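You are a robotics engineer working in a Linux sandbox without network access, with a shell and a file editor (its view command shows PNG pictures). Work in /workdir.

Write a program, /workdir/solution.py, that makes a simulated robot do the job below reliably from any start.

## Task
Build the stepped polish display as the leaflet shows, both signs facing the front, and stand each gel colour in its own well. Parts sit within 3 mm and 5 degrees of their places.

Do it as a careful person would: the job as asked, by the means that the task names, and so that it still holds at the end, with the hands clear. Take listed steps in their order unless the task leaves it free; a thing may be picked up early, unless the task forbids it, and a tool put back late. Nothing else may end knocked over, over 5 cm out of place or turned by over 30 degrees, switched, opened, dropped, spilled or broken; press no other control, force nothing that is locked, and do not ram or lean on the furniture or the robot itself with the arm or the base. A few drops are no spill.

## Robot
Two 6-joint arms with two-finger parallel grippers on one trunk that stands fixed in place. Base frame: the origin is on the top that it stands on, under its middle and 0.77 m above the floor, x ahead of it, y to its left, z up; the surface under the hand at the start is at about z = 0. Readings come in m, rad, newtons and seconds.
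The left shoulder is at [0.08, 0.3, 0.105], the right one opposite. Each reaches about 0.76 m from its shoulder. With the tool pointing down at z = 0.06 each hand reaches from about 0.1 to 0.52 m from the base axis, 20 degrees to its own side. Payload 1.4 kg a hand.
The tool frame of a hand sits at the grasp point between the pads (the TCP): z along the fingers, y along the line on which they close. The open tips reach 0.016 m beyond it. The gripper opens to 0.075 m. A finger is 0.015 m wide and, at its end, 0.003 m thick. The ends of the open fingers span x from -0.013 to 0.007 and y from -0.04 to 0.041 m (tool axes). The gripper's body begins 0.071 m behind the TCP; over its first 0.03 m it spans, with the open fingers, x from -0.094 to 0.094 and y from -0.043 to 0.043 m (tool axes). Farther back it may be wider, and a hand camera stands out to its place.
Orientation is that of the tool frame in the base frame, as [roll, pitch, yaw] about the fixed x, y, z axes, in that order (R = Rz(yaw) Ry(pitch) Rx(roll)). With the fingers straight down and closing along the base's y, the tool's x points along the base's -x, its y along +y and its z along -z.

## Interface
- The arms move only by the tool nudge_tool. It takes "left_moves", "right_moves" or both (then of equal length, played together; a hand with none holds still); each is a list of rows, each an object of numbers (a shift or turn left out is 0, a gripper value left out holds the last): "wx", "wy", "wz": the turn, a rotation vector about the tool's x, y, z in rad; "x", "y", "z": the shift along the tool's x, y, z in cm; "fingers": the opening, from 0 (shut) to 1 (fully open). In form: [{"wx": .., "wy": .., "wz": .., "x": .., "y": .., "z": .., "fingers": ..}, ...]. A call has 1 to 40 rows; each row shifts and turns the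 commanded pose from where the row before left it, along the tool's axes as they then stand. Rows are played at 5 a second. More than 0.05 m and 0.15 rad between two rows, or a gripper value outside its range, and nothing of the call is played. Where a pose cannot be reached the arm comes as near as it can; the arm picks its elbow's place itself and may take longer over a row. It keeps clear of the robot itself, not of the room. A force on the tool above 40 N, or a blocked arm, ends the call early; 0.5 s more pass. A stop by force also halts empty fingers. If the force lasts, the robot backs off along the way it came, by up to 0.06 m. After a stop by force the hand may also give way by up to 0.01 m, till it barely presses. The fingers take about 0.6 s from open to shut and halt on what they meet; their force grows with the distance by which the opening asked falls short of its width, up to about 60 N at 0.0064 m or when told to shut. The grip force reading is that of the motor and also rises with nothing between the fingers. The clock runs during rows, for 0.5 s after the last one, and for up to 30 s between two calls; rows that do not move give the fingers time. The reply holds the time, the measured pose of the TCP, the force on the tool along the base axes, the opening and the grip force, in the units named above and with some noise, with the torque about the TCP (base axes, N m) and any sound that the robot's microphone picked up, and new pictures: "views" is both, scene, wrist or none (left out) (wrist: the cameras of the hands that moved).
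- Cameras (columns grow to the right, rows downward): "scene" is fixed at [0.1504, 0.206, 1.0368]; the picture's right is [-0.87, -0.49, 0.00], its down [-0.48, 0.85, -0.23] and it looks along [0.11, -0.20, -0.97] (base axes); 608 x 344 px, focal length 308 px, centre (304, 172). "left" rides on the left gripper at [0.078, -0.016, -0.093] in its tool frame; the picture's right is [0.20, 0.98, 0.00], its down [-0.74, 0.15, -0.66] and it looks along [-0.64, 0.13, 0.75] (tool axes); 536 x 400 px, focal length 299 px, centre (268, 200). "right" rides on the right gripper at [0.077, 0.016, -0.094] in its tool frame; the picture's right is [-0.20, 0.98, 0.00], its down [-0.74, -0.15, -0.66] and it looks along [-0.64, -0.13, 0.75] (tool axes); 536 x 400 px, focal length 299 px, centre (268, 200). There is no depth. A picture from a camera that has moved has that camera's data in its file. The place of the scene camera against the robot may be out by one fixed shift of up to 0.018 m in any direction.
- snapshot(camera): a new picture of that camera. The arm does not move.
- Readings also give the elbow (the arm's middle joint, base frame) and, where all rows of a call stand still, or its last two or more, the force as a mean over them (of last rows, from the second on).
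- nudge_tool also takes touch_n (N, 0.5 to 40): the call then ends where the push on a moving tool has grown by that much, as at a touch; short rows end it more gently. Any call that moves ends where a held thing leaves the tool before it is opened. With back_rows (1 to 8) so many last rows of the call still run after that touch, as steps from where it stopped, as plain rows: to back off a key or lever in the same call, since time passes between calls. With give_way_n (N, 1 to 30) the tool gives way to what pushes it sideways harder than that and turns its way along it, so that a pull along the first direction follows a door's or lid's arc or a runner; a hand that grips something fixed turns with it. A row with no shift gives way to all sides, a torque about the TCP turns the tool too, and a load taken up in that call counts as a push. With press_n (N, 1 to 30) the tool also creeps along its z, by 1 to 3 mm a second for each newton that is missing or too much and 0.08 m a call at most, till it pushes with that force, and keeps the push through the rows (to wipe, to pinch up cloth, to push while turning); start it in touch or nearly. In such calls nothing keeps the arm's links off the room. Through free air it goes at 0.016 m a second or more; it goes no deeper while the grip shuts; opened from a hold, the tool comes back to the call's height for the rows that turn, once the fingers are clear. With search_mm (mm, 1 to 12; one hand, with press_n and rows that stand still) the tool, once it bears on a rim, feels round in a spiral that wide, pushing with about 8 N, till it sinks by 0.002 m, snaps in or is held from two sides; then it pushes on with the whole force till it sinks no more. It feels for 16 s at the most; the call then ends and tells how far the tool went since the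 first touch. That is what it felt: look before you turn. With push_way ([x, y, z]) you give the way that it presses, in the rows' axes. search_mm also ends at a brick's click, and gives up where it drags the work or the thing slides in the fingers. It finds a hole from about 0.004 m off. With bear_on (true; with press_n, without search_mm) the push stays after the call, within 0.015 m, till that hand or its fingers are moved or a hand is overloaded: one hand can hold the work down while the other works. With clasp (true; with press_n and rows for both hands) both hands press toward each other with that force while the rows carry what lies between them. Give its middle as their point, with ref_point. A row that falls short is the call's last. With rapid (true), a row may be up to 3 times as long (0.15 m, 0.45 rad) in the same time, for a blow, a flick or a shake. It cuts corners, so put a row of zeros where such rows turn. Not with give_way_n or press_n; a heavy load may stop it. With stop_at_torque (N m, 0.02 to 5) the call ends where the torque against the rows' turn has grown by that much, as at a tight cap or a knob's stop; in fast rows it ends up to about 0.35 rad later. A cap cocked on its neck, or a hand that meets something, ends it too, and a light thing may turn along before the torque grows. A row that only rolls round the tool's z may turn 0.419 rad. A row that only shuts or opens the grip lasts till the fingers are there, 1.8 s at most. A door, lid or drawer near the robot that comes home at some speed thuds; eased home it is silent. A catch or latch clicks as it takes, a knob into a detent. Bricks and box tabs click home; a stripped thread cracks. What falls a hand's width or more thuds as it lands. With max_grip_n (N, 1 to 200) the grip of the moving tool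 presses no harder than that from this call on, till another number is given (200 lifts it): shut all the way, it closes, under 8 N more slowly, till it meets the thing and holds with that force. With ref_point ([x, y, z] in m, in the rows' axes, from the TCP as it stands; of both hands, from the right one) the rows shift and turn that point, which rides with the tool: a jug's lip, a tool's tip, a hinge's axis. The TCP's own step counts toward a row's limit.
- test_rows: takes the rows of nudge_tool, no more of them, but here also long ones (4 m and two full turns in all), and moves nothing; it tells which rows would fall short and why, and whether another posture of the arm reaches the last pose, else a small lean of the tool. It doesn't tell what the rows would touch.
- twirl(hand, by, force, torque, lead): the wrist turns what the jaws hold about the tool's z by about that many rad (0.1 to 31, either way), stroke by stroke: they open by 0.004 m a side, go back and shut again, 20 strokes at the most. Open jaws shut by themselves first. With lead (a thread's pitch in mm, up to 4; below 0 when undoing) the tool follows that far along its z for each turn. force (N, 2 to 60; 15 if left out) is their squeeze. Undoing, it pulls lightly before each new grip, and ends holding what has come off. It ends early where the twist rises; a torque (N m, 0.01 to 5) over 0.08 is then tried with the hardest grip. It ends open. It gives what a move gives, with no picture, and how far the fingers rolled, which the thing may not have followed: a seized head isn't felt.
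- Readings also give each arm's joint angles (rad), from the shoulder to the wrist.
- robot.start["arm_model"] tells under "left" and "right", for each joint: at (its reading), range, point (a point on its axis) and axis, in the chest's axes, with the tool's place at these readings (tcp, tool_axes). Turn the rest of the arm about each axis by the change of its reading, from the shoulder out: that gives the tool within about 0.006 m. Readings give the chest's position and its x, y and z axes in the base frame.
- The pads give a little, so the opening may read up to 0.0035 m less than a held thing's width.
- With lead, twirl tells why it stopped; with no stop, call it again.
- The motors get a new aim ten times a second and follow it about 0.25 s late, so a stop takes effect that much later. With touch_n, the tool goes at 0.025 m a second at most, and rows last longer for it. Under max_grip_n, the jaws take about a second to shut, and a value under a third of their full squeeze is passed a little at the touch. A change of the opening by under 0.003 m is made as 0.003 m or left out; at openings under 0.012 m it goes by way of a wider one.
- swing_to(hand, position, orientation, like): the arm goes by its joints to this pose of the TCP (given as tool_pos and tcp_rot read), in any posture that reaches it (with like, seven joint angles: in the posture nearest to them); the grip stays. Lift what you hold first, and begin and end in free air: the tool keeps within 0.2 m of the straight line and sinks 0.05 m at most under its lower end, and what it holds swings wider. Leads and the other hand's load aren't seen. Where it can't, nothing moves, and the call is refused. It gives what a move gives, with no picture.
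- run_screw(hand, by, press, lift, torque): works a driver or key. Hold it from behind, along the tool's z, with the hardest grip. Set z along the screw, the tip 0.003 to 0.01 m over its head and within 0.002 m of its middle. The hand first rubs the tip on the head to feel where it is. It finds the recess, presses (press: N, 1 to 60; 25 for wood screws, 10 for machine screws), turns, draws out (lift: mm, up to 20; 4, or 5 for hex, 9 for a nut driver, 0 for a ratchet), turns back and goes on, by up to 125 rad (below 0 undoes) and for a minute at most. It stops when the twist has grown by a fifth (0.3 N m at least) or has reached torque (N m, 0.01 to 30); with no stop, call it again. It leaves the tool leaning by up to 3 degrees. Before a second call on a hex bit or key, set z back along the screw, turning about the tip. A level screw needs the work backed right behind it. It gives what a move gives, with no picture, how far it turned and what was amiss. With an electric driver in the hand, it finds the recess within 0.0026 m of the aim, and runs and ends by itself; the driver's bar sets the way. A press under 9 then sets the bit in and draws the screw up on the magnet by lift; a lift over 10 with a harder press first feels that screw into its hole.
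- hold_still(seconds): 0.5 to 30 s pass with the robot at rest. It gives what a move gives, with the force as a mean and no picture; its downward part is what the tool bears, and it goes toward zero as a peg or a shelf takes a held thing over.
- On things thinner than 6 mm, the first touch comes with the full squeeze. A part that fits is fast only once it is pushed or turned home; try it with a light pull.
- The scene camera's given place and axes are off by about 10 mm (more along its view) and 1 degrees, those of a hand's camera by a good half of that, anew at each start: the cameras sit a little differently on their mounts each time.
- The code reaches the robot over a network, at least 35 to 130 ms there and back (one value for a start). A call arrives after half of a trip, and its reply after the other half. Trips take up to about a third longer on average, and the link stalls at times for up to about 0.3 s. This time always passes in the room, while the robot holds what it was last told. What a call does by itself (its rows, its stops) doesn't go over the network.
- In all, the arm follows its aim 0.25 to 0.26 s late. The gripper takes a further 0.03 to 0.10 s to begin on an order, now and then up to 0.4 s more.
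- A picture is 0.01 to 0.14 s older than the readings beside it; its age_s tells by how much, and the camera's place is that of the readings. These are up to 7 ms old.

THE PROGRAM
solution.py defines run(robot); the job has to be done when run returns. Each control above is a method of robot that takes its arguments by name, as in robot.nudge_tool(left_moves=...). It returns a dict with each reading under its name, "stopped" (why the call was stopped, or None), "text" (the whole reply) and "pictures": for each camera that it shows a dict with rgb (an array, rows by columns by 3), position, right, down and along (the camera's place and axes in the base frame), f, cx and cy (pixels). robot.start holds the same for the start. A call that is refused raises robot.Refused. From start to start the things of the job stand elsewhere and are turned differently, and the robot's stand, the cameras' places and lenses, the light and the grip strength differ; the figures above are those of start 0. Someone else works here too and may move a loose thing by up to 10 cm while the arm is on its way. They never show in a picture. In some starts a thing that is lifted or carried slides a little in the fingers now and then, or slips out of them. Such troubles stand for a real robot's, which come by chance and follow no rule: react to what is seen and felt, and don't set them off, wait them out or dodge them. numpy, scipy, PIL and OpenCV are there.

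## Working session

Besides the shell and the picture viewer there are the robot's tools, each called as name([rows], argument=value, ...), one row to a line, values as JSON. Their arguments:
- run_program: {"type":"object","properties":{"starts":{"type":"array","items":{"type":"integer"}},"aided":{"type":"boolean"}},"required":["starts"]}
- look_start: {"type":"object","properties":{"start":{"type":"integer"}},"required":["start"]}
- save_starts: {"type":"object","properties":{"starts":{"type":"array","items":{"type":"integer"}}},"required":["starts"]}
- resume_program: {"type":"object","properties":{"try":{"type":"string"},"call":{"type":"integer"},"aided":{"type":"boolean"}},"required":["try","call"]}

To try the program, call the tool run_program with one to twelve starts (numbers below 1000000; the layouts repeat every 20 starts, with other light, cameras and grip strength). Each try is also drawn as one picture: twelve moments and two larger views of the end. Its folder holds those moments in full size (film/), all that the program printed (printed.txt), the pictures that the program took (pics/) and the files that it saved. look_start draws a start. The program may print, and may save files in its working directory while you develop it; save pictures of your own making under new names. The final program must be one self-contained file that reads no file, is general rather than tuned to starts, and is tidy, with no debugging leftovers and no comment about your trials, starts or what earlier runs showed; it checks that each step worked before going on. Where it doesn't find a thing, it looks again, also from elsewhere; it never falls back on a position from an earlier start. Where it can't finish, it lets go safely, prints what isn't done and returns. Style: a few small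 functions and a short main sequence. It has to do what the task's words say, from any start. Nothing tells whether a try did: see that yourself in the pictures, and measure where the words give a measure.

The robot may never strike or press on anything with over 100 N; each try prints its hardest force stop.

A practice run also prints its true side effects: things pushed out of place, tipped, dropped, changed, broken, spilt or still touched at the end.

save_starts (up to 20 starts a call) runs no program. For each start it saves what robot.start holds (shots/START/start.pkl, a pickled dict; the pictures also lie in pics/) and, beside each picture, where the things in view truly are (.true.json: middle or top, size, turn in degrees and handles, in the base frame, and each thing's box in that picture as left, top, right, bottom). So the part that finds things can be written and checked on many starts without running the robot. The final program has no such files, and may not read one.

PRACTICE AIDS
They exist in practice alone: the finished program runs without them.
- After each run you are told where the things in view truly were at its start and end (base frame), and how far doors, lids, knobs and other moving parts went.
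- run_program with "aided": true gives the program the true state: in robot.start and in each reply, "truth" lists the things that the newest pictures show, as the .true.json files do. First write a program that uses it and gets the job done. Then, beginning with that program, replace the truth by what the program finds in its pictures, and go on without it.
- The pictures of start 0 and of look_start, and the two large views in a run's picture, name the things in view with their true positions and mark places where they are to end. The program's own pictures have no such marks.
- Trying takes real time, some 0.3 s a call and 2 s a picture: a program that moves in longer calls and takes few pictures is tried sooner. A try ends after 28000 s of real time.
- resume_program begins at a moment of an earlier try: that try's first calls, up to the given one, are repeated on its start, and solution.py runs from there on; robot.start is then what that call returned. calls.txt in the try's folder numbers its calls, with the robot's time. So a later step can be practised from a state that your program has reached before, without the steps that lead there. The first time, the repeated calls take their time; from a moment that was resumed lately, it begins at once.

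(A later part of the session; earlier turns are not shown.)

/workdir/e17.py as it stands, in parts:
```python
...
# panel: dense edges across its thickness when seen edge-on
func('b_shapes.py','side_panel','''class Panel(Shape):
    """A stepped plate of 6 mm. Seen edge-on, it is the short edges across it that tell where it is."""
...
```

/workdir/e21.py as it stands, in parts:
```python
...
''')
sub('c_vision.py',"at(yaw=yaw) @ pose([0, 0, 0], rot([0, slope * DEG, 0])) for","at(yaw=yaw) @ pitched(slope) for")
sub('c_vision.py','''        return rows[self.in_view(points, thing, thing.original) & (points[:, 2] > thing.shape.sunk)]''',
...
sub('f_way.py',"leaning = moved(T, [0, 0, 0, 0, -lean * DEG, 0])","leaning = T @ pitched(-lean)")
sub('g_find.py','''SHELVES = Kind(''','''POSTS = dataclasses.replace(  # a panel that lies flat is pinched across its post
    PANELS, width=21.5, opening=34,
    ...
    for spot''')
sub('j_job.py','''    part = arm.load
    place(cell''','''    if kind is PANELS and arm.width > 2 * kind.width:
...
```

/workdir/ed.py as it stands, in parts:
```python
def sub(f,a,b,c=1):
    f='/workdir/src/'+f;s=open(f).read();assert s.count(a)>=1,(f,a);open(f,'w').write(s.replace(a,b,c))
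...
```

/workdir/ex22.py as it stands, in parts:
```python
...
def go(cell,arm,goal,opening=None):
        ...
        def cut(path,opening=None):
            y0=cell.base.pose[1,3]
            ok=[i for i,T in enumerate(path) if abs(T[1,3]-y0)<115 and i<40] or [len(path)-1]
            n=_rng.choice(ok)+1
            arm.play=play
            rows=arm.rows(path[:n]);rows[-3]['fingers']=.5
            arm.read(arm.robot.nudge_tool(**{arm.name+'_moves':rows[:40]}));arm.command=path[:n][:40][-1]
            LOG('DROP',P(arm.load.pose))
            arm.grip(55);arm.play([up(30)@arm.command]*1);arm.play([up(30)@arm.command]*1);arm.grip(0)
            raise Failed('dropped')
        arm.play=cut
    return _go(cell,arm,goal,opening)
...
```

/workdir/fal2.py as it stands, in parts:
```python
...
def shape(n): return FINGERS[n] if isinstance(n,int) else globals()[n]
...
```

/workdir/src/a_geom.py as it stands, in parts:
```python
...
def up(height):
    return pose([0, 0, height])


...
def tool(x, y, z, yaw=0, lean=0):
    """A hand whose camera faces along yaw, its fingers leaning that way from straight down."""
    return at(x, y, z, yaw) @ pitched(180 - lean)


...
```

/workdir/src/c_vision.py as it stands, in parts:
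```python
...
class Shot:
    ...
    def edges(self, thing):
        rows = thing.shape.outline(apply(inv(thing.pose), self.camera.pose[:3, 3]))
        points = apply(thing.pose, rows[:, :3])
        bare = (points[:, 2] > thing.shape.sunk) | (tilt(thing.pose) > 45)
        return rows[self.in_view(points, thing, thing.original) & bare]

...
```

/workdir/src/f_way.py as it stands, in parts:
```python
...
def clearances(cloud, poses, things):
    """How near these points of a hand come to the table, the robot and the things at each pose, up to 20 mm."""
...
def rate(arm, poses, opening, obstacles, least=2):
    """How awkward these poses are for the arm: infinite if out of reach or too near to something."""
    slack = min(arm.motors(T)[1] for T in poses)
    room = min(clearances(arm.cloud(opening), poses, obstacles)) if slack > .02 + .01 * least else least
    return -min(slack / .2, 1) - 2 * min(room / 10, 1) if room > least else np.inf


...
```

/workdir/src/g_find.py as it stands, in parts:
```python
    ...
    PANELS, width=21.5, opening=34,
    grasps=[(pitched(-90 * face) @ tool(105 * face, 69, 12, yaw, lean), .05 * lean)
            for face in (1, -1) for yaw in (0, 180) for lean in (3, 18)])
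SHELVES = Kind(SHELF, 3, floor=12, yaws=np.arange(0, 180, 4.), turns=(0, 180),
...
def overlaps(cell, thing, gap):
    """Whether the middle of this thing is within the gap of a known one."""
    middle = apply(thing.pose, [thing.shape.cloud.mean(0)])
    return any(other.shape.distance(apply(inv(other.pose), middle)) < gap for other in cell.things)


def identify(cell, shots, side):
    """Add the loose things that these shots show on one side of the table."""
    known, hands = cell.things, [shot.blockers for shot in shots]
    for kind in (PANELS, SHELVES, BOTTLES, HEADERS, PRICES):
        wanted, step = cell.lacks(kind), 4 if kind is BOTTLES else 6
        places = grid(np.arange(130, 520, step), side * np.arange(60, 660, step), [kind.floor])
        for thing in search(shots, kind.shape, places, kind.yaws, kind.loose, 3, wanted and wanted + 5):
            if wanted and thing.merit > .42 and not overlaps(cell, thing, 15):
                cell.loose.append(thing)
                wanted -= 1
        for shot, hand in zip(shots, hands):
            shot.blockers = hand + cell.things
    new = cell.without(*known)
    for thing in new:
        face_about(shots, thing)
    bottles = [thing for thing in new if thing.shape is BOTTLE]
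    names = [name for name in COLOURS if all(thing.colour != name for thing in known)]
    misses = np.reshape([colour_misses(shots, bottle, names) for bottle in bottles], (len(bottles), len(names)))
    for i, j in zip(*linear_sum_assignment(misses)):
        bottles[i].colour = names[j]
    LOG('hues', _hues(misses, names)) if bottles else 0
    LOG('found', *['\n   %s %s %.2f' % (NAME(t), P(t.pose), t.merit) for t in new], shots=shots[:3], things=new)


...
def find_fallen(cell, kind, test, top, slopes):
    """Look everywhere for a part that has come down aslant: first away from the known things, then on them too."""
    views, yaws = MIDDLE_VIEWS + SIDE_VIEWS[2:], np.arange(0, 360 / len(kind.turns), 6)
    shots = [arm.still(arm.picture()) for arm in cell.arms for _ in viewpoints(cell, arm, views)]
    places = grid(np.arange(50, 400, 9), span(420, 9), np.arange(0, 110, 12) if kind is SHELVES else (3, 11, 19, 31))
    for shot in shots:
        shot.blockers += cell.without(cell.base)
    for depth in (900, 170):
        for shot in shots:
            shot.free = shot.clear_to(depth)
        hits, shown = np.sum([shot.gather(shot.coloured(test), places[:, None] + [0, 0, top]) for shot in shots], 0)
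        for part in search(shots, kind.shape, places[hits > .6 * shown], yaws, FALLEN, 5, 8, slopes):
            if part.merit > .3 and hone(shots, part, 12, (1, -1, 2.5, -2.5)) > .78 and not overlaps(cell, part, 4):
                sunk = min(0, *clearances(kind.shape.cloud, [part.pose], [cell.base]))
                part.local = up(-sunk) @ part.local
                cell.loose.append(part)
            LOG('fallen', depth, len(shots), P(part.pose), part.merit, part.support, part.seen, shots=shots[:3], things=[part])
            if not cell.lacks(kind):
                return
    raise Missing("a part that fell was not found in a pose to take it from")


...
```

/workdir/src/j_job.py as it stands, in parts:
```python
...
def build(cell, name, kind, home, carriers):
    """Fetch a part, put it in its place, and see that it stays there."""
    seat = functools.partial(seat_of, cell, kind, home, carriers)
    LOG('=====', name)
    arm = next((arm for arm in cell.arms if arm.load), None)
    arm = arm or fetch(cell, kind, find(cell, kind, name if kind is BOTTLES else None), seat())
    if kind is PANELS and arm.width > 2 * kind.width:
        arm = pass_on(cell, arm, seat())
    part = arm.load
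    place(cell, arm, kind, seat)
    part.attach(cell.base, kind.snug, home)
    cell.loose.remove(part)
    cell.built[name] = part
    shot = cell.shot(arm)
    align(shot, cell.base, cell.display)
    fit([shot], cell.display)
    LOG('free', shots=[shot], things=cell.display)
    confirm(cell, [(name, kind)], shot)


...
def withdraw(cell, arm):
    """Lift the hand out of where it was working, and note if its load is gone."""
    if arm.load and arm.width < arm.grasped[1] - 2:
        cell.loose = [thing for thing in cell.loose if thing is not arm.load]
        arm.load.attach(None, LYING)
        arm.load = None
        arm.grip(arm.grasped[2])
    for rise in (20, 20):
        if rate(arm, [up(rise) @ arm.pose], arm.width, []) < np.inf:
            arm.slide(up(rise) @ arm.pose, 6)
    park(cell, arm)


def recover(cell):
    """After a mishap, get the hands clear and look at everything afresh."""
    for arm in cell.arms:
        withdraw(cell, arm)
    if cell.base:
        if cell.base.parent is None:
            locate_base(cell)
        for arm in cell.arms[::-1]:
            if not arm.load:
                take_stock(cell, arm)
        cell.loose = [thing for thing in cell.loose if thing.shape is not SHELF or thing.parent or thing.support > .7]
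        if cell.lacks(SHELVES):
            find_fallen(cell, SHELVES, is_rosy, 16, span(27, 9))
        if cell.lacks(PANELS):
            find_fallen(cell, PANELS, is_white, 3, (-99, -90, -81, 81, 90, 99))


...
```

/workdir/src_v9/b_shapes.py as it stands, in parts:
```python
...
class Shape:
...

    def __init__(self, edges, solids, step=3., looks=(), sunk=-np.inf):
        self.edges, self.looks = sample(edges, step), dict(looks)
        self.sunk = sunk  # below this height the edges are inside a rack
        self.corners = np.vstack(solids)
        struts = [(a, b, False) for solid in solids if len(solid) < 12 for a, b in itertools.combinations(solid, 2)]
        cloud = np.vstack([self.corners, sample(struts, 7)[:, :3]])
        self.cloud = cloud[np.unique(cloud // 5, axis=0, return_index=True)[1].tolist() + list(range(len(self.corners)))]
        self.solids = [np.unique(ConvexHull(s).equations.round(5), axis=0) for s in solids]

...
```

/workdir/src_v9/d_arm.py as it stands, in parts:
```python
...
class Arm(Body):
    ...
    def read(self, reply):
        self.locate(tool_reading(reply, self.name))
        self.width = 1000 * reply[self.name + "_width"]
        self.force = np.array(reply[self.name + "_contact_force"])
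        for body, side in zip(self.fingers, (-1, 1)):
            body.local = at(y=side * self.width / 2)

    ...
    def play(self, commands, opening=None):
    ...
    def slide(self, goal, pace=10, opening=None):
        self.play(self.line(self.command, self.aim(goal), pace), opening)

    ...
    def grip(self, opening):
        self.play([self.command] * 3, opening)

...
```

```bash
cd /workdir; sed -e 's/the arm would meet the other arm/MEET/g; s/short by //g; s/ rad//g; s/ m and//g' runs/054_start14/log.txt | cut -c1-420
```

```text
 -100 22 105 3 ['ok', 'ok', 'ok', 'ok', '[13:left hand would fall short: row 13 (row 13: MEET; 0.011 0.0; another posture of the arm reaches the last pose)]']
 -100 22 105 18 ['ok', 'ok', 'ok', 'ok', 'ok']
 -100 22 105 33 ['ik', 'ik', 'ik', 'ik', 'ik']
 -100 22 140 3 ['[13:left hand would fall short: row 13 (row 13: MEET; 0.023 0.0; another posture of the arm reaches the last pose)]', 'ok', 'ok', 'ok', '[13:left hand would fall short: row 12, 13 (row 12: MEET; 0.02 0.0; another posture of the arm reaches the last pose)]']
 -100 22 140 18 ['ok', 'ok', 'ok', 'ok', 'ok']
 -100 22 140 33 ['ik', 'ik', 'ik', 'ik', 'ik']
 -100 22 80 18 ['ok', 'ok', 'ok', 'ok', 'ok']
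 -120 42 105 3 ['ok', 'ok', 'ok', 'ok', 'ok']
 -120 42 105 18 ['ok', 'ok', 'ok', 'ok', 'ok']
 -120 42 105 33 ['ok', 'ok', 'ok', 'ok', 'ok']
 -120 42 140 3 ['[12:left hand would fall short: row 12 (row 12: MEET; 0.009 0.0; another posture of the arm reaches the last pose)]', 'ok', 'ok', 'ok', '[12:left hand would fall short: row 12 (row 12: MEET; 0.008 0.0; another posture of the arm reaches the last pose)]']
 -120 42 140 18 ['ok', 'ok', 'ok', 'ok', 'ok']
 -120 42 140 33 ['ok', 'ok', 'ok', 'ok', 'ok']
 -120 42 80 18 ['ok', 'ok', 'ok', 'ok', 'ok']
 -80 22 105 3 ['ok', 'ok', 'ok', 'ok', 'ok']
 -80 22 105 18 ['ok', 'ok', 'ok', 'ok', 'ok']
 -80 22 105 33 ['ik', 'ik', 'ik', 'ik', 'ik']
 -80 22 140 3 ['ok', 'ok', 'ok', 'ok', 'ok']
 -80 22 140 18 ['ok', 'ok', 'ok', 'ok', 'ok']
 -80 22 140 33 ['ik', 'ik', 'ik', 'ik', 'ik']
 -80 22 80 18 ['ok', 'ok', 'ok', 'ok', 'ok']
```

```bash
cd /workdir; cat > e22.py <<'EOF'
from ed import *
sub('g_find.py','''tool(105 * face, 69, 12, yaw, lean), .05 * lean)
            for face in (1, -1) for yaw in (0, 180) for lean in (3, 18)])''','''tool(z * face, 69, 12, yaw, lean), .05 * lean)
            for face, z, yaw, lean in itertools.product((1, -1), (100, 82), (0, 180), (6, 18))])''')
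sub('g_find.py',"not overlaps(cell, part, 4)","not overlaps(cell, part, -1)")
sub('j_job.py',"arm.width > 2 * kind.width","arm.grasped[1] > 2 * kind.width")
sub('j_job.py','''    for arm in cell.arms:
        withdraw(cell, arm)
    if cell.base:''','''    for arm in sorted(cell.arms, key=lambda arm: bool(arm.load)):
        withdraw(cell, arm)
    if cell.base:''')
sub('j_job.py','''    for rise in (20, 20):
        if rate(arm, [up(rise) @ arm.pose], arm.width, []) < np.inf:
            arm.slide(up(rise) @ arm.pose, 6)
    park''','''    with contextlib.suppress(Failed):
        for rise in (20, 20):
            if rate(arm, [up(rise) @ arm.pose], arm.width, []) < np.inf:
                arm.slide(up(rise) @ arm.pose, 6)
    park''')
EOF
python3 e22.py
python3 - <<'EOF'
s=open('/workdir/ex22.py').read()
s=s.replace("if abs(T[1,3]-y0)<115 and i<40]","if norm((T-path[-1])[:3,3])<70 and i<40]")
s=s.replace("arm.grip(55);arm.play([up(30)@arm.command]*1);arm.play([up(30)@arm.command]*1);arm.grip(0)","arm.grip(55)\n            with contextlib.suppress(Failed): arm.play([up(30)@arm.command]*1);arm.play([up(30)@arm.command]*1)\n            arm.grip(0)")
open('/workdir/ex22.py','w').write(s)
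EOF
./build.sh ex22.py
```

```text
(no output)
```

run_program(starts=[14,1,3], aided=true)

```text
start 14: the program ran to its end; ended at 629 s after 315 calls; force stops 0; side effects: none; picture: runs/055_start14/film.png
truly, at the start (base frame, m): display base middle [0.269, 0.032, 0.008], turned 82.0 degrees; header sign middle [0.273, -0.48, 0.029], turned -178.0 degrees; price sign middle [0.382, 0.336, 0.022], turned -91.0 degrees; bottle shelf middle [0.177, 0.343, 0.02], turned -90.0 degrees; bottle shelf middle [0.25, 0.338, 0.02], turned -92.0 degrees; bottle shelf middle [0.323, 0.334, 0.02], turned -91.0 degrees; side panel middle [0.279, -0.43, 0.087], turned -88.0 degrees; side panel middle [0.278, -0.38, 0.087], turned -88.0 degrees; pink gel polish middle [0.312, -0.221, 0.04], turned -93.0 degrees; red gel polish middle [0.193, -0.273, 0.04], turned -93.0 degrees; orange gel polish middle [0.372, -0.165, 0.04], turned -93.0 degrees; yellow gel polish middle [0.246, -0.231, 0.04], turned 170.0 degrees; green gel polish middle [0.367, -0.281, 0.04], turned -93.0 degrees; teal gel polish middle [0.198, -0.157, 0.04], turned -93.0 degrees; blue gel polish middle [0.251, -0.276, 0.04], turned -93.0 degrees; purple gel polish middle [0.37, -0.223, 0.04], turned -93.0 degrees
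truly, at the end (base frame, m): display base middle [0.253, 0.03, 0.008], turned -90.0 degrees; header sign middle [0.273, -0.48, 0.029], turned -178.0 degrees; price sign middle [0.382, 0.336, 0.022], turned -91.0 degrees; bottle shelf middle [0.177, 0.343, 0.02], turned -90.0 degrees; bottle shelf middle [0.25, 0.338, 0.02], turned -92.0 degrees; bottle shelf middle [0.323, 0.334, 0.02], turned -91.0 degrees; side panel middle [0.28, -0.43, 0.087], turned -88.0 degrees; side panel middle [0.27, 0.113, 0.099], turned -90.0 degrees; pink gel polish middle [0.312, -0.221, 0.04], turned -93.0 degrees; red gel polish middle [0.193, -0.273, 0.04], turned -93.0 degrees; orange gel polish middle [0.372, -0.165, 0.04], turned -93.0 degrees; yellow gel polish middle [0.246, -0.231, 0.04], turned 170.0 degrees; green gel polish middle [0.367, -0.281, 0.04], turned -93.0 degrees; teal gel polish middle [0.198, -0.157, 0.04], turned -93.0 degrees; blue gel polish middle [0.251, -0.276, 0.04], turned -93.0 degrees; purple gel polish middle [0.37, -0.223, 0.04], turned -93.0 degrees
Stopped, because its place is out of reach. Not done: left side panel, right side panel

start 1: the program ran to its end; ended at 951 s after 496 calls; force stops 0; side effects: none; picture: runs/055_start1/film.png
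truly, at the start (base frame, m): display base middle [0.22, -0.035, 0.008], turned 84.0 degrees; header sign middle [0.239, -0.575, 0.029], turned -165.0 degrees; price sign middle [0.38, 0.257, 0.022], turned -89.0 degrees; bottle shelf middle [0.175, 0.255, 0.02], turned -88.0 degrees; bottle shelf middle [0.248, 0.253, 0.02], turned -90.0 degrees; bottle shelf middle [0.321, 0.252, 0.02], turned -88.0 degrees; side panel middle [0.233, -0.524, 0.087], turned -75.0 degrees; side panel middle [0.22, -0.476, 0.087], turned -75.0 degrees; pink gel polish middle [0.307, -0.307, 0.04], turned -88.0 degrees; red gel polish middle [0.193, -0.37, 0.04], turned -88.0 degrees; orange gel polish middle [0.363, -0.247, 0.04], turned -88.0 degrees; yellow gel polish middle [0.249, -0.31, 0.04], turned -88.0 degrees; green gel polish middle [0.36, -0.375, 0.04], turned -15.0 degrees; teal gel polish middle [0.189, -0.254, 0.04], turned -88.0 degrees; blue gel polish middle [0.251, -0.368, 0.04], turned -88.0 degrees; purple gel polish middle [0.365, -0.305, 0.04], turned -88.0 degrees
truly, at the end (base frame, m): display base middle [0.253, -0.04, 0.008], turned -90.0 degrees; header sign middle [0.239, -0.575, 0.029], turned -165.0 degrees; price sign middle [0.38, 0.257, 0.022], turned -89.0 degrees; bottle shelf middle [0.175, 0.255, 0.02], turned -88.0 degrees; bottle shelf middle [0.248, 0.253, 0.02], turned -90.0 degrees; bottle shelf middle [0.321, 0.252, 0.02], turned -88.0 degrees; side panel middle [0.261, -0.135, 0.089], turned -90.0 degrees; side panel middle [0.262, 0.055, 0.089], turned -90.0 degrees; pink gel polish middle [0.307, -0.307, 0.04], turned -88.0 degrees; red gel polish middle [0.193, -0.37, 0.04], turned -88.0 degrees; orange gel polish middle [0.363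, -0.247, 0.04], turned -88.0 degrees; yellow gel polish middle [0.249, -0.31, 0.04], turned -88.0 degrees; green gel polish middle [0.36, -0.375, 0.04], turned -15.0 degrees; teal gel polish middle [0.189, -0.254, 0.04], turned -88.0 degrees; blue gel polish middle [0.251, -0.368, 0.04], turned -88.0 degrees; purple gel polish middle [0.365, -0.305, 0.04], turned -88.0 degrees
The display is finished.

start 3: the program ran to its end; ended at 1787 s after 859 calls; force stops 0; side effects: none; picture: runs/055_start3/film.png
truly, at the start (base frame, m): display base middle [0.302, -0.006, 0.008], turned -4.0 degrees; header sign middle [0.308, -0.518, 0.029], turned -173.0 degrees; price sign middle [0.43, 0.25, 0.022], turned -89.0 degrees; bottle shelf middle [0.225, 0.25, 0.02], turned -88.0 degrees; bottle shelf middle [0.298, 0.248, 0.02], turned -90.0 degrees; bottle shelf middle [0.371, 0.246, 0.02], turned -89.0 degrees; side panel middle [0.31, -0.468, 0.087], turned -83.0 degrees; side panel middle [0.304, -0.418, 0.087], turned -83.0 degrees; pink gel polish middle [0.354, -0.264, 0.04], turned -90.0 degrees; red gel polish middle [0.238, -0.322, 0.04], turned -90.0 degrees; orange gel polish middle [0.412, -0.206, 0.04], turned -90.0 degrees; yellow gel polish middle [0.296, -0.264, 0.04], turned -90.0 degrees; green gel polish middle [0.412, -0.322, 0.04], turned -90.0 degrees; teal gel polish middle [0.238, -0.206, 0.04], turned -90.0 degrees; blue gel polish middle [0.296, -0.322, 0.04], turned -90.0 degrees; purple gel polish middle [0.412, -0.264, 0.04], turned -90.0 degrees
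truly, at the end (base frame, m): display base middle [0.253, -0.021, 0.008], turned -89.0 degrees; header sign middle [0.308, -0.518, 0.029], turned -173.0 degrees; price sign middle [0.43, 0.25, 0.022], turned -89.0 degrees; bottle shelf middle [0.225, 0.25, 0.02], turned -88.0 degrees; bottle shelf middle [0.298, 0.248, 0.02], turned -90.0 degrees; bottle shelf middle [0.371, 0.246, 0.02], turned -89.0 degrees; side panel middle [0.262, -0.194, 0.032], turned -89.0 degrees; side panel middle [0.261, 0.074, 0.089], turned -90.0 degrees; pink gel polish middle [0.354, -0.264, 0.04], turned -90.0 degrees; red gel polish middle [0.238, -0.322, 0.04], turned -90.0 degrees; orange gel polish middle [0.412, -0.206, 0.04], turned -90.0 degrees; yellow gel polish middle [0.296, -0.264, 0.04], turned -90.0 degrees; green gel polish middle [0.412, -0.322, 0.04], turned -90.0 degrees; teal gel polish middle [0.238, -0.206, 0.04], turned -90.0 degrees; blue gel polish middle [0.296, -0.322, 0.04], turned -90.0 degrees; purple gel polish middle [0.412, -0.264, 0.04], turned -90.0 degrees
Stopped, because no grasp fits. Not done: right side panel
```

```bash
cd /workdir; for s in 14 1 3; do echo "--- $s"; grep -A400 DROP runs/055_start$s/log.txt | grep -vE '^   (PANEL|SHELF|HEADER|PRICE|[a-z]+ \()|hues|found|locate' | cut -c1-200 | head -64; done
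```

```text
--- 14
 DROP (264.3 127.1 37.9 y-90.3 t0.3)
 FAILED complete dropped
 TRUTH [([0.279, -0.43, 0.087], -88.0, [0.004, 0.169]), ([0.27, 0.113, 0.099], -90.0, [0.016, 0.181])]
 ===== left side panel
 chose right -0.04 (265.5 -430.2 42.0 y-178.5 t150.0)
#18 reach (279.0 -430.7 4.0 y-88.7 t0.2) 0.91 334
#19 reach (279.4 -430.3 4.0 y-88.6 t0.2) 0.95 328
   over [ -6.95  -0.66 -11.82  -0.     0.27   0.06]
   down [ 0.29  0.15 -0.64  0.15 -0.26 -0.13]
 take 5.4 [ 0.04  0.45 -0.41  0.27 -0.27 -0.13]
#20 held 0.87 189 [-0.44  0.01 -0.01 -0.04 -0.74  0.01]
 FAILED complete its place is out of reach
 TRUTH [([0.249, -0.299, 0.24], -80.0, [0.146, 0.333]), ([0.27, 0.113, 0.099], -90.0, [0.016, 0.181])]
 ===== left side panel
 FAILED complete its place is out of reach
 TRUTH [([0.249, -0.301, 0.257], -80.0, [0.163, 0.351]), ([0.27, 0.113, 0.099], -90.0, [0.016, 0.181])]
 ===== left side panel
 FAILED complete its place is out of reach
 TRUTH [([0.249, -0.301, 0.257], -80.0, [0.163, 0.351]), ([0.27, 0.113, 0.099], -90.0, [0.016, 0.181])]
 ===== left side panel
 FAILED complete its place is out of reach
 TRUTH [([0.249, -0.301, 0.257], -80.0, [0.163, 0.351]), ([0.27, 0.113, 0.099], -90.0, [0.016, 0.181])]
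 ===== left side panel
 FAILED complete its place is out of reach
 TRUTH [([0.249, -0.301, 0.257], -80.0, [0.163, 0.351]), ([0.27, 0.113, 0.099], -90.0, [0.016, 0.181])]
 ===== left side panel
 FAILED complete its place is out of reach
--- 1
 DROP (263.9 56.1 50.1 y-90.3 t0.4)
 FAILED complete dropped
#32 fallen 900 14 (247.3 54.1 19.4 y-42.7 t89.8) 0.75 0.91 3813
 TRUTH [([0.233, -0.524, 0.087], -75.0, [0.004, 0.169]), ([0.244, -0.026, 0.019], 158.0, [0.016, 0.022])]
 ===== left side panel
 chose right -7.79 (315.8 -46.1 39.1 y-90.2 t174.2)
#33 reach (244.4 57.3 20.5 y97.8 t90.1) 0.98 326
#34 reach (244.6 57.2 20.7 y91.4 t90.2) 0.94 381
   over [ -0.78   0.77 -14.54  -0.23   0.12   0.11]
   down [-1.63 -0.64 -1.94  0.01 -0.16  0.09]
 take 21.1 [-0.92  0.03 -2.06  0.02 -0.28  0.19]
#35 held 0.96 353 [ 1.03 -0.05 -1.3   0.39  0.09 -0.  ]
 meeting -5.78 (220.0 0.0 110.0 y120.0 t22.0)
#36 held 0.92 360 [-0.09 -0.06 -0.07  0.02 -0.15 -0.05]
#37 reach (219.5 -3.5 110.7 y119.6 t22.6) 0.86 328
#38 reach (219.8 -3.4 110.9 y119.7 t22.7) 0.85 382
   over [ -6.98  -0.51 -11.57   0.13   0.12  -0.07]
   down [-0.99 -0.39 -0.57 -0.06  0.15  0.14]
 take 5.4 [-0.03  0.31 -0.13 -0.59  0.13 -0.21]
#39 held 0.88 209 [-0.73 -0.03  0.52  0.11  0.08 -0.04]
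 chose left -2.81 (248.6 55.1 43.6 y179.8 t150.2)
#40 held 0.87 206 [-0.3  -0.03 -0.37 -0.03 -0.52 -0.02]
#41 align [0.98, 0.83]
    is [-5.03 -4.44 27.78 -1.08  0.39 -0.56]
#42 held 0.87 206 [-0.08 -0.03 -0.05  0.03  0.03 -0.01]
#43 align [1.0, 0.86]
    is [ 0.23 -2.1  19.66 -2.9   0.06 -0.15]
     peck 1 10 [ 0.6  -2.97 -1.64] [-0. -3.] [ 0.   0.  -0.1]
     peck -1 10 [-0.31 -0.62 -3.79] [0.6 3.5] [ 0.6 -0.2 -0.1]
   push [ 0.32 -0.6  -0.23] [ 0.02 -0.59 -0.03] [-0.2 -0.6  0.8]
#44 free
   sits PANEL 0.93 332 0.4 [-0.1   0.04  0.14  0.03 -0.09 -0.02]
 ===== right side panel
 chose right -0.91 (219.1 -528.4 42.0 y-164.8 t150.0)
#45 reach (233.6 -526.5 4.0 y-74.9 t0.2) 0.91 341
#46 reach (233.8 -526.6 4.0 y-74.8 t0.2) 0.91 332
   over [ -8.16  -0.59 -13.67  -0.05  -0.18  -0.04]
   down [ 0.44  0.03  0.29 -0.11 -0.19  0.06]
 take 5.4 [ 0.04  0.12  0.67 -0.01 -0.04  0.09]
#47 held 0.83 192 [-1.09  0.   -0.13  0.17 -0.11 -0.03]
 chose right -2.89 (251.4 -136.6 43.5 y180.0 t149.8)
 DROP (265.1 -136.4 36.3 y-90.1 t0.1)
 FAILED complete dropped
#58 fallen 900 14 (271.9 -109.0 19.0 y-98.5 t63.7) 0.39 0.82 3284
 TRUTH [([0.258, -0.18, 0.054], -99.0, [0.016, 0.093]), ([0.262, 0.055, 0.089], -90.0, [0.006, 0.171])]
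 ===== right side panel
 chose left -8.48 (329.7 -184.0 72.7 y80.9 t147.7)
#59 reach (270.6 -108.8 22.6 y-98.1 t63.7) 0.96 254
#60 reach (270.6 -109.0 22.7 y-98.6 t63.5) 0.88 256
   over [ -1.6    0.37 -14.77  -0.17   0.08   0.24]
   down [ 0.86  0.71 -0.56 -0.14 -0.22 -0.34]
 take 21.1 [-0.    0.05  1.17 -0.05 -0.27 -0.09]
#61 held 0.92 159 [0.52 0.05 1.29 0.17 0.39 0.04]
 meeting -5.78 (220.0 0.0 110.0 y-100.0 t22.0)
#62 held 0.79 157 [ 0.31  0.05  0.07  0.02 -0.15  0.  ]
#63 reach (222.0 3.0 105.2 y-100.8 t22.7) 0.92 292
#64 reach (222.4 3.6 105.2 y-100.8 t22.6) 0.92 364
   over [ -6.93   0.41 -11.68  -0.01   0.26   0.05]
   down [-1.29 -0.35 -0.9  -0.   -0.08 -0.06]
 take 5.1 [-0.62  0.67 -0.45 -0.36 -0.01  0.08]
#65 held 0.93 187 [ 0.87  0.01 -0.28  0.04 -0.05  0.03]
 chose right -2.88 (250.3 -135.1 45.0 y179.8 t149.9)
#66 held 0.94 187 [-0.09  0.01  0.05 -0.05  0.1   0.07]
#67 align [0.99, 0.0, 0.91]
--- 3
 DROP (295.9 37.1 50.9 y-89.8 t3.1)
 FAILED complete dropped
#18 fallen 900 16 (314.5 3.1 19.1 y-89.9 t84.8) 0.71 0.95 3630
 TRUTH [([0.31, -0.468, 0.087], -83.0, [0.004, 0.169]), ([0.315, 0.085, 0.026], -91.0, [0.016, 0.037])]
 ===== left side panel
 chose left -8.48 (385.6 99.5 46.9 y88.8 t179.2)
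#19 reach (314.5 2.0 20.6 y-92.9 t84.8) 0.9 398
#20 reach (315.0 2.2 20.4 y-93.0 t84.9) 0.91 403
   over [ -1.57   0.03 -15.49  -0.16  -0.17   0.11]
   down [-0.62 -0.1  -0.91  0.06  0.07  0.06]
 take 21.1 [-0.81  0.2  -0.5  -0.05 -0.05  0.  ]
#21 held 0.93 371 [0.47 0.02 1.06 0.17 0.11 0.09]
 meeting -5.78 (220.0 -80.0 110.0 y40.0 t22.0)
#22 held 0.85 365 [ 0.04  0.02 -0.29 -0.01 -0.1   0.08]
#23 reach (219.8 -78.2 105.7 y39.9 t22.7) 0.9 376
#24 reach (220.5 -78.1 105.9 y39.7 t22.7) 0.9 385
   over [ -7.79  -0.14 -13.11   0.03   0.18   0.  ]
   down [-0.19  0.08 -0.5   0.15  0.11  0.26]
 take 5.3 [-0.86  0.14 -0.52  0.08 -0.2   0.02]
#25 held 0.88 202 [1.15 0.06 0.45 0.04 0.03 0.1 ]
 chose right -2.73 (249.7 74.5 44.4 y-179.7 t149.8)
#26 held 0.89 205 [-0.26  0.02 -0.22 -0.02 -0.24  0.05]
#27 align [1.0, 0.89]
    is [ 1.22 -2.98 25.82 -0.81 -0.67  0.13]
#28 held 0.9 204 [ 0.13 -0.03  0.05 -0.03 -0.06 -0.01]
#29 align [1.0, 0.9]
    is [-0.18 -5.76 19.92 -3.11 -0.44  0.15]
     peck 1 10 [ 0.04 -2.93 -4.31] [-0.01 -3.  ] [ 0.8  1.3 -0.2]
     peck -1 10 [-0.5  -0.18 -4.  ] [0.05 3.5 ] [ 0.3  1.1 -0.6]
   push [-0.38  0.46  0.17] [-0.77  0.46  0.5 ] [-0.5  0.3  1.8]
#30 free
   sits PANEL 0.93 347 0.25 [ 0.03  0.09  0.13  0.03 -0.   -0.09]
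 ===== right side panel
 chose right 0.44 (296.2 -468.6 41.9 y-173.1 t150.0)
 go right (251.4 75.4 75.6 y179.9 t149.4) (296.2 -468.3 91.9 y-173.1 t150.0) 2.28
#31 reach (310.8 -466.8 3.9 y-83.0 t0.1) 0.94 361
#32 reach (311.1 -466.7 3.9 y-83.0 t0.1) 0.92 348
   over [ -7.95   0.18 -13.53   0.01   0.12  -0.08]
   down [ 0.66 -0.11 -0.33  0.11  0.01  0.07]
 take 5.3 [-0.23  0.06 -0.04  0.14 -0.1  -0.08]
#33 held 0.91 204 [-1.03 -0.01  0.23  0.01  0.15 -0.02]
 chose right -2.87 (250.9 -115.2 43.9 y-179.4 t150.0)
 DROP (263.3 -112.6 37.3 y-89.6 t0.3)
 FAILED complete dropped
#44 fallen 900 16 (262.2 -112.2 19.0 y-90.2 t74.6) 0.66 0.94 3275
 TRUTH [([0.262, -0.192, 0.039], -89.0, [0.014, 0.064]), ([0.261, 0.074, 0.089], -90.0, [0.006, 0.171])]
 ===== right side panel
 chose right -8.48 (331.3 -186.2 59.0 y-90.0 t170.6)
#45 reach (261.6 -112.6 18.1 y-89.4 t74.2) 0.98 374
#46 reach (262.6 -113.4 18.1 y-89.5 t74.3) 0.96 361
   over [ -0.85   0.19 -15.13  -0.09   0.04   0.12]
   down [-0.93 -0.99 -4.75  0.53 -0.09  0.23]
 take 0.0 [-0.13 -0.62 -3.    0.41  0.07  0.17]
 FAILED complete the fingers missed it
#57 fallen 900 16 (262.1 -112.2 19.1 y-90.6 t80.5) 0.67 0.93 3081
 TRUTH [([0.262, -0.194, 0.032], -89.0, [0.015, 0.048]), ([0.261, 0.074, 0.089], -90.0, [0.006, 0.171])]
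 ===== right side panel
 FAILED complete no grasp fits
#68 fallen 900 16 (262.0 -112.3 19.0 y-90.4 t80.5) 0.66 0.93 3058
 TRUTH [([0.262, -0.194, 0.032], -89.0, [0.015, 0.048]), ([0.261, 0.074, 0.089], -90.0, [0.006, 0.171])]
 ===== right side panel
 FAILED complete no grasp fits
#79 fallen 900 16 (262.2 -112.3 19.1 y-90.5 t80.5) 0.66 0.93 3061
 TRUTH [([0.262, -0.194, 0.032], -89.0, [0.015, 0.048]), ([0.261, 0.074, 0.089], -90.0, [0.006, 0.171])]
```

```bash
cd /workdir; cat > e23.py <<'EOF'
from ed import *
sub('g_find.py','''def identify(cell''','''def sunk(cell, thing):
    """How deep the thing seems to be in the base or the table."""
    return -min(0, *clearances(thing.shape.cloud, [thing.pose], [cell.base]))


def identify(cell''')
sub('g_find.py',"and not overlaps(cell, thing, 15):","and not overlaps(cell, thing, 15) and sunk(cell, thing) < 3:")
sub('g_find.py','''                sunk = min(0, *clearances(kind.shape.cloud, [part.pose], [cell.base]))
                part.local = up(-sunk) @ part.local
''','''                part.local = up(sunk(cell, part)) @ part.local
''')
sub('j_job.py',"(-99, -90, -81, 81, 90, 99)","(-100, -90, -78, -65, 0, 65, 78, 90, 100)")
sub('b_shapes.py',"looks=(), sunk=-np.inf","looks=(), rack=-np.inf")
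sub('b_shapes.py',"self.sunk = sunk  # below this height the edges are inside a rack","self.rack = rack  # below this height its edges are hidden while it stands")
sub('c_vision.py',"thing.shape.sunk","thing.shape.rack")
EOF
python3 e23.py; grep -n "sunk" src/*.py
python3 - <<'EOF'
import glob,re
# how often did a look over the right side miss a racked panel?
n=m=0
for f in sorted(glob.glob('/workdir/runs/0[45]*/log.txt')):
    t=open(f).read()
    first=t.split('=====')[0]
    b=re.findall(r'#\d+ found \n((?:   .*\n)*)',first)
    for x in b[:1]:
        n+=1
        if x.count('PANEL')<2: m+=1;print(f,x.count('PANEL'))
print(n,m)
EOF
./build.sh empty.py
```

```text
src/g_find.py:118:def sunk(cell, thing):
src/g_find.py:130:            if wanted and thing.merit > .42 and not overlaps(cell, thing, 15) and sunk(cell, thing) < 3:
src/g_find.py:178:                part.local = up(sunk(cell, part)) @ part.local
/workdir/runs/052_start61/log.txt 1
74 1
```

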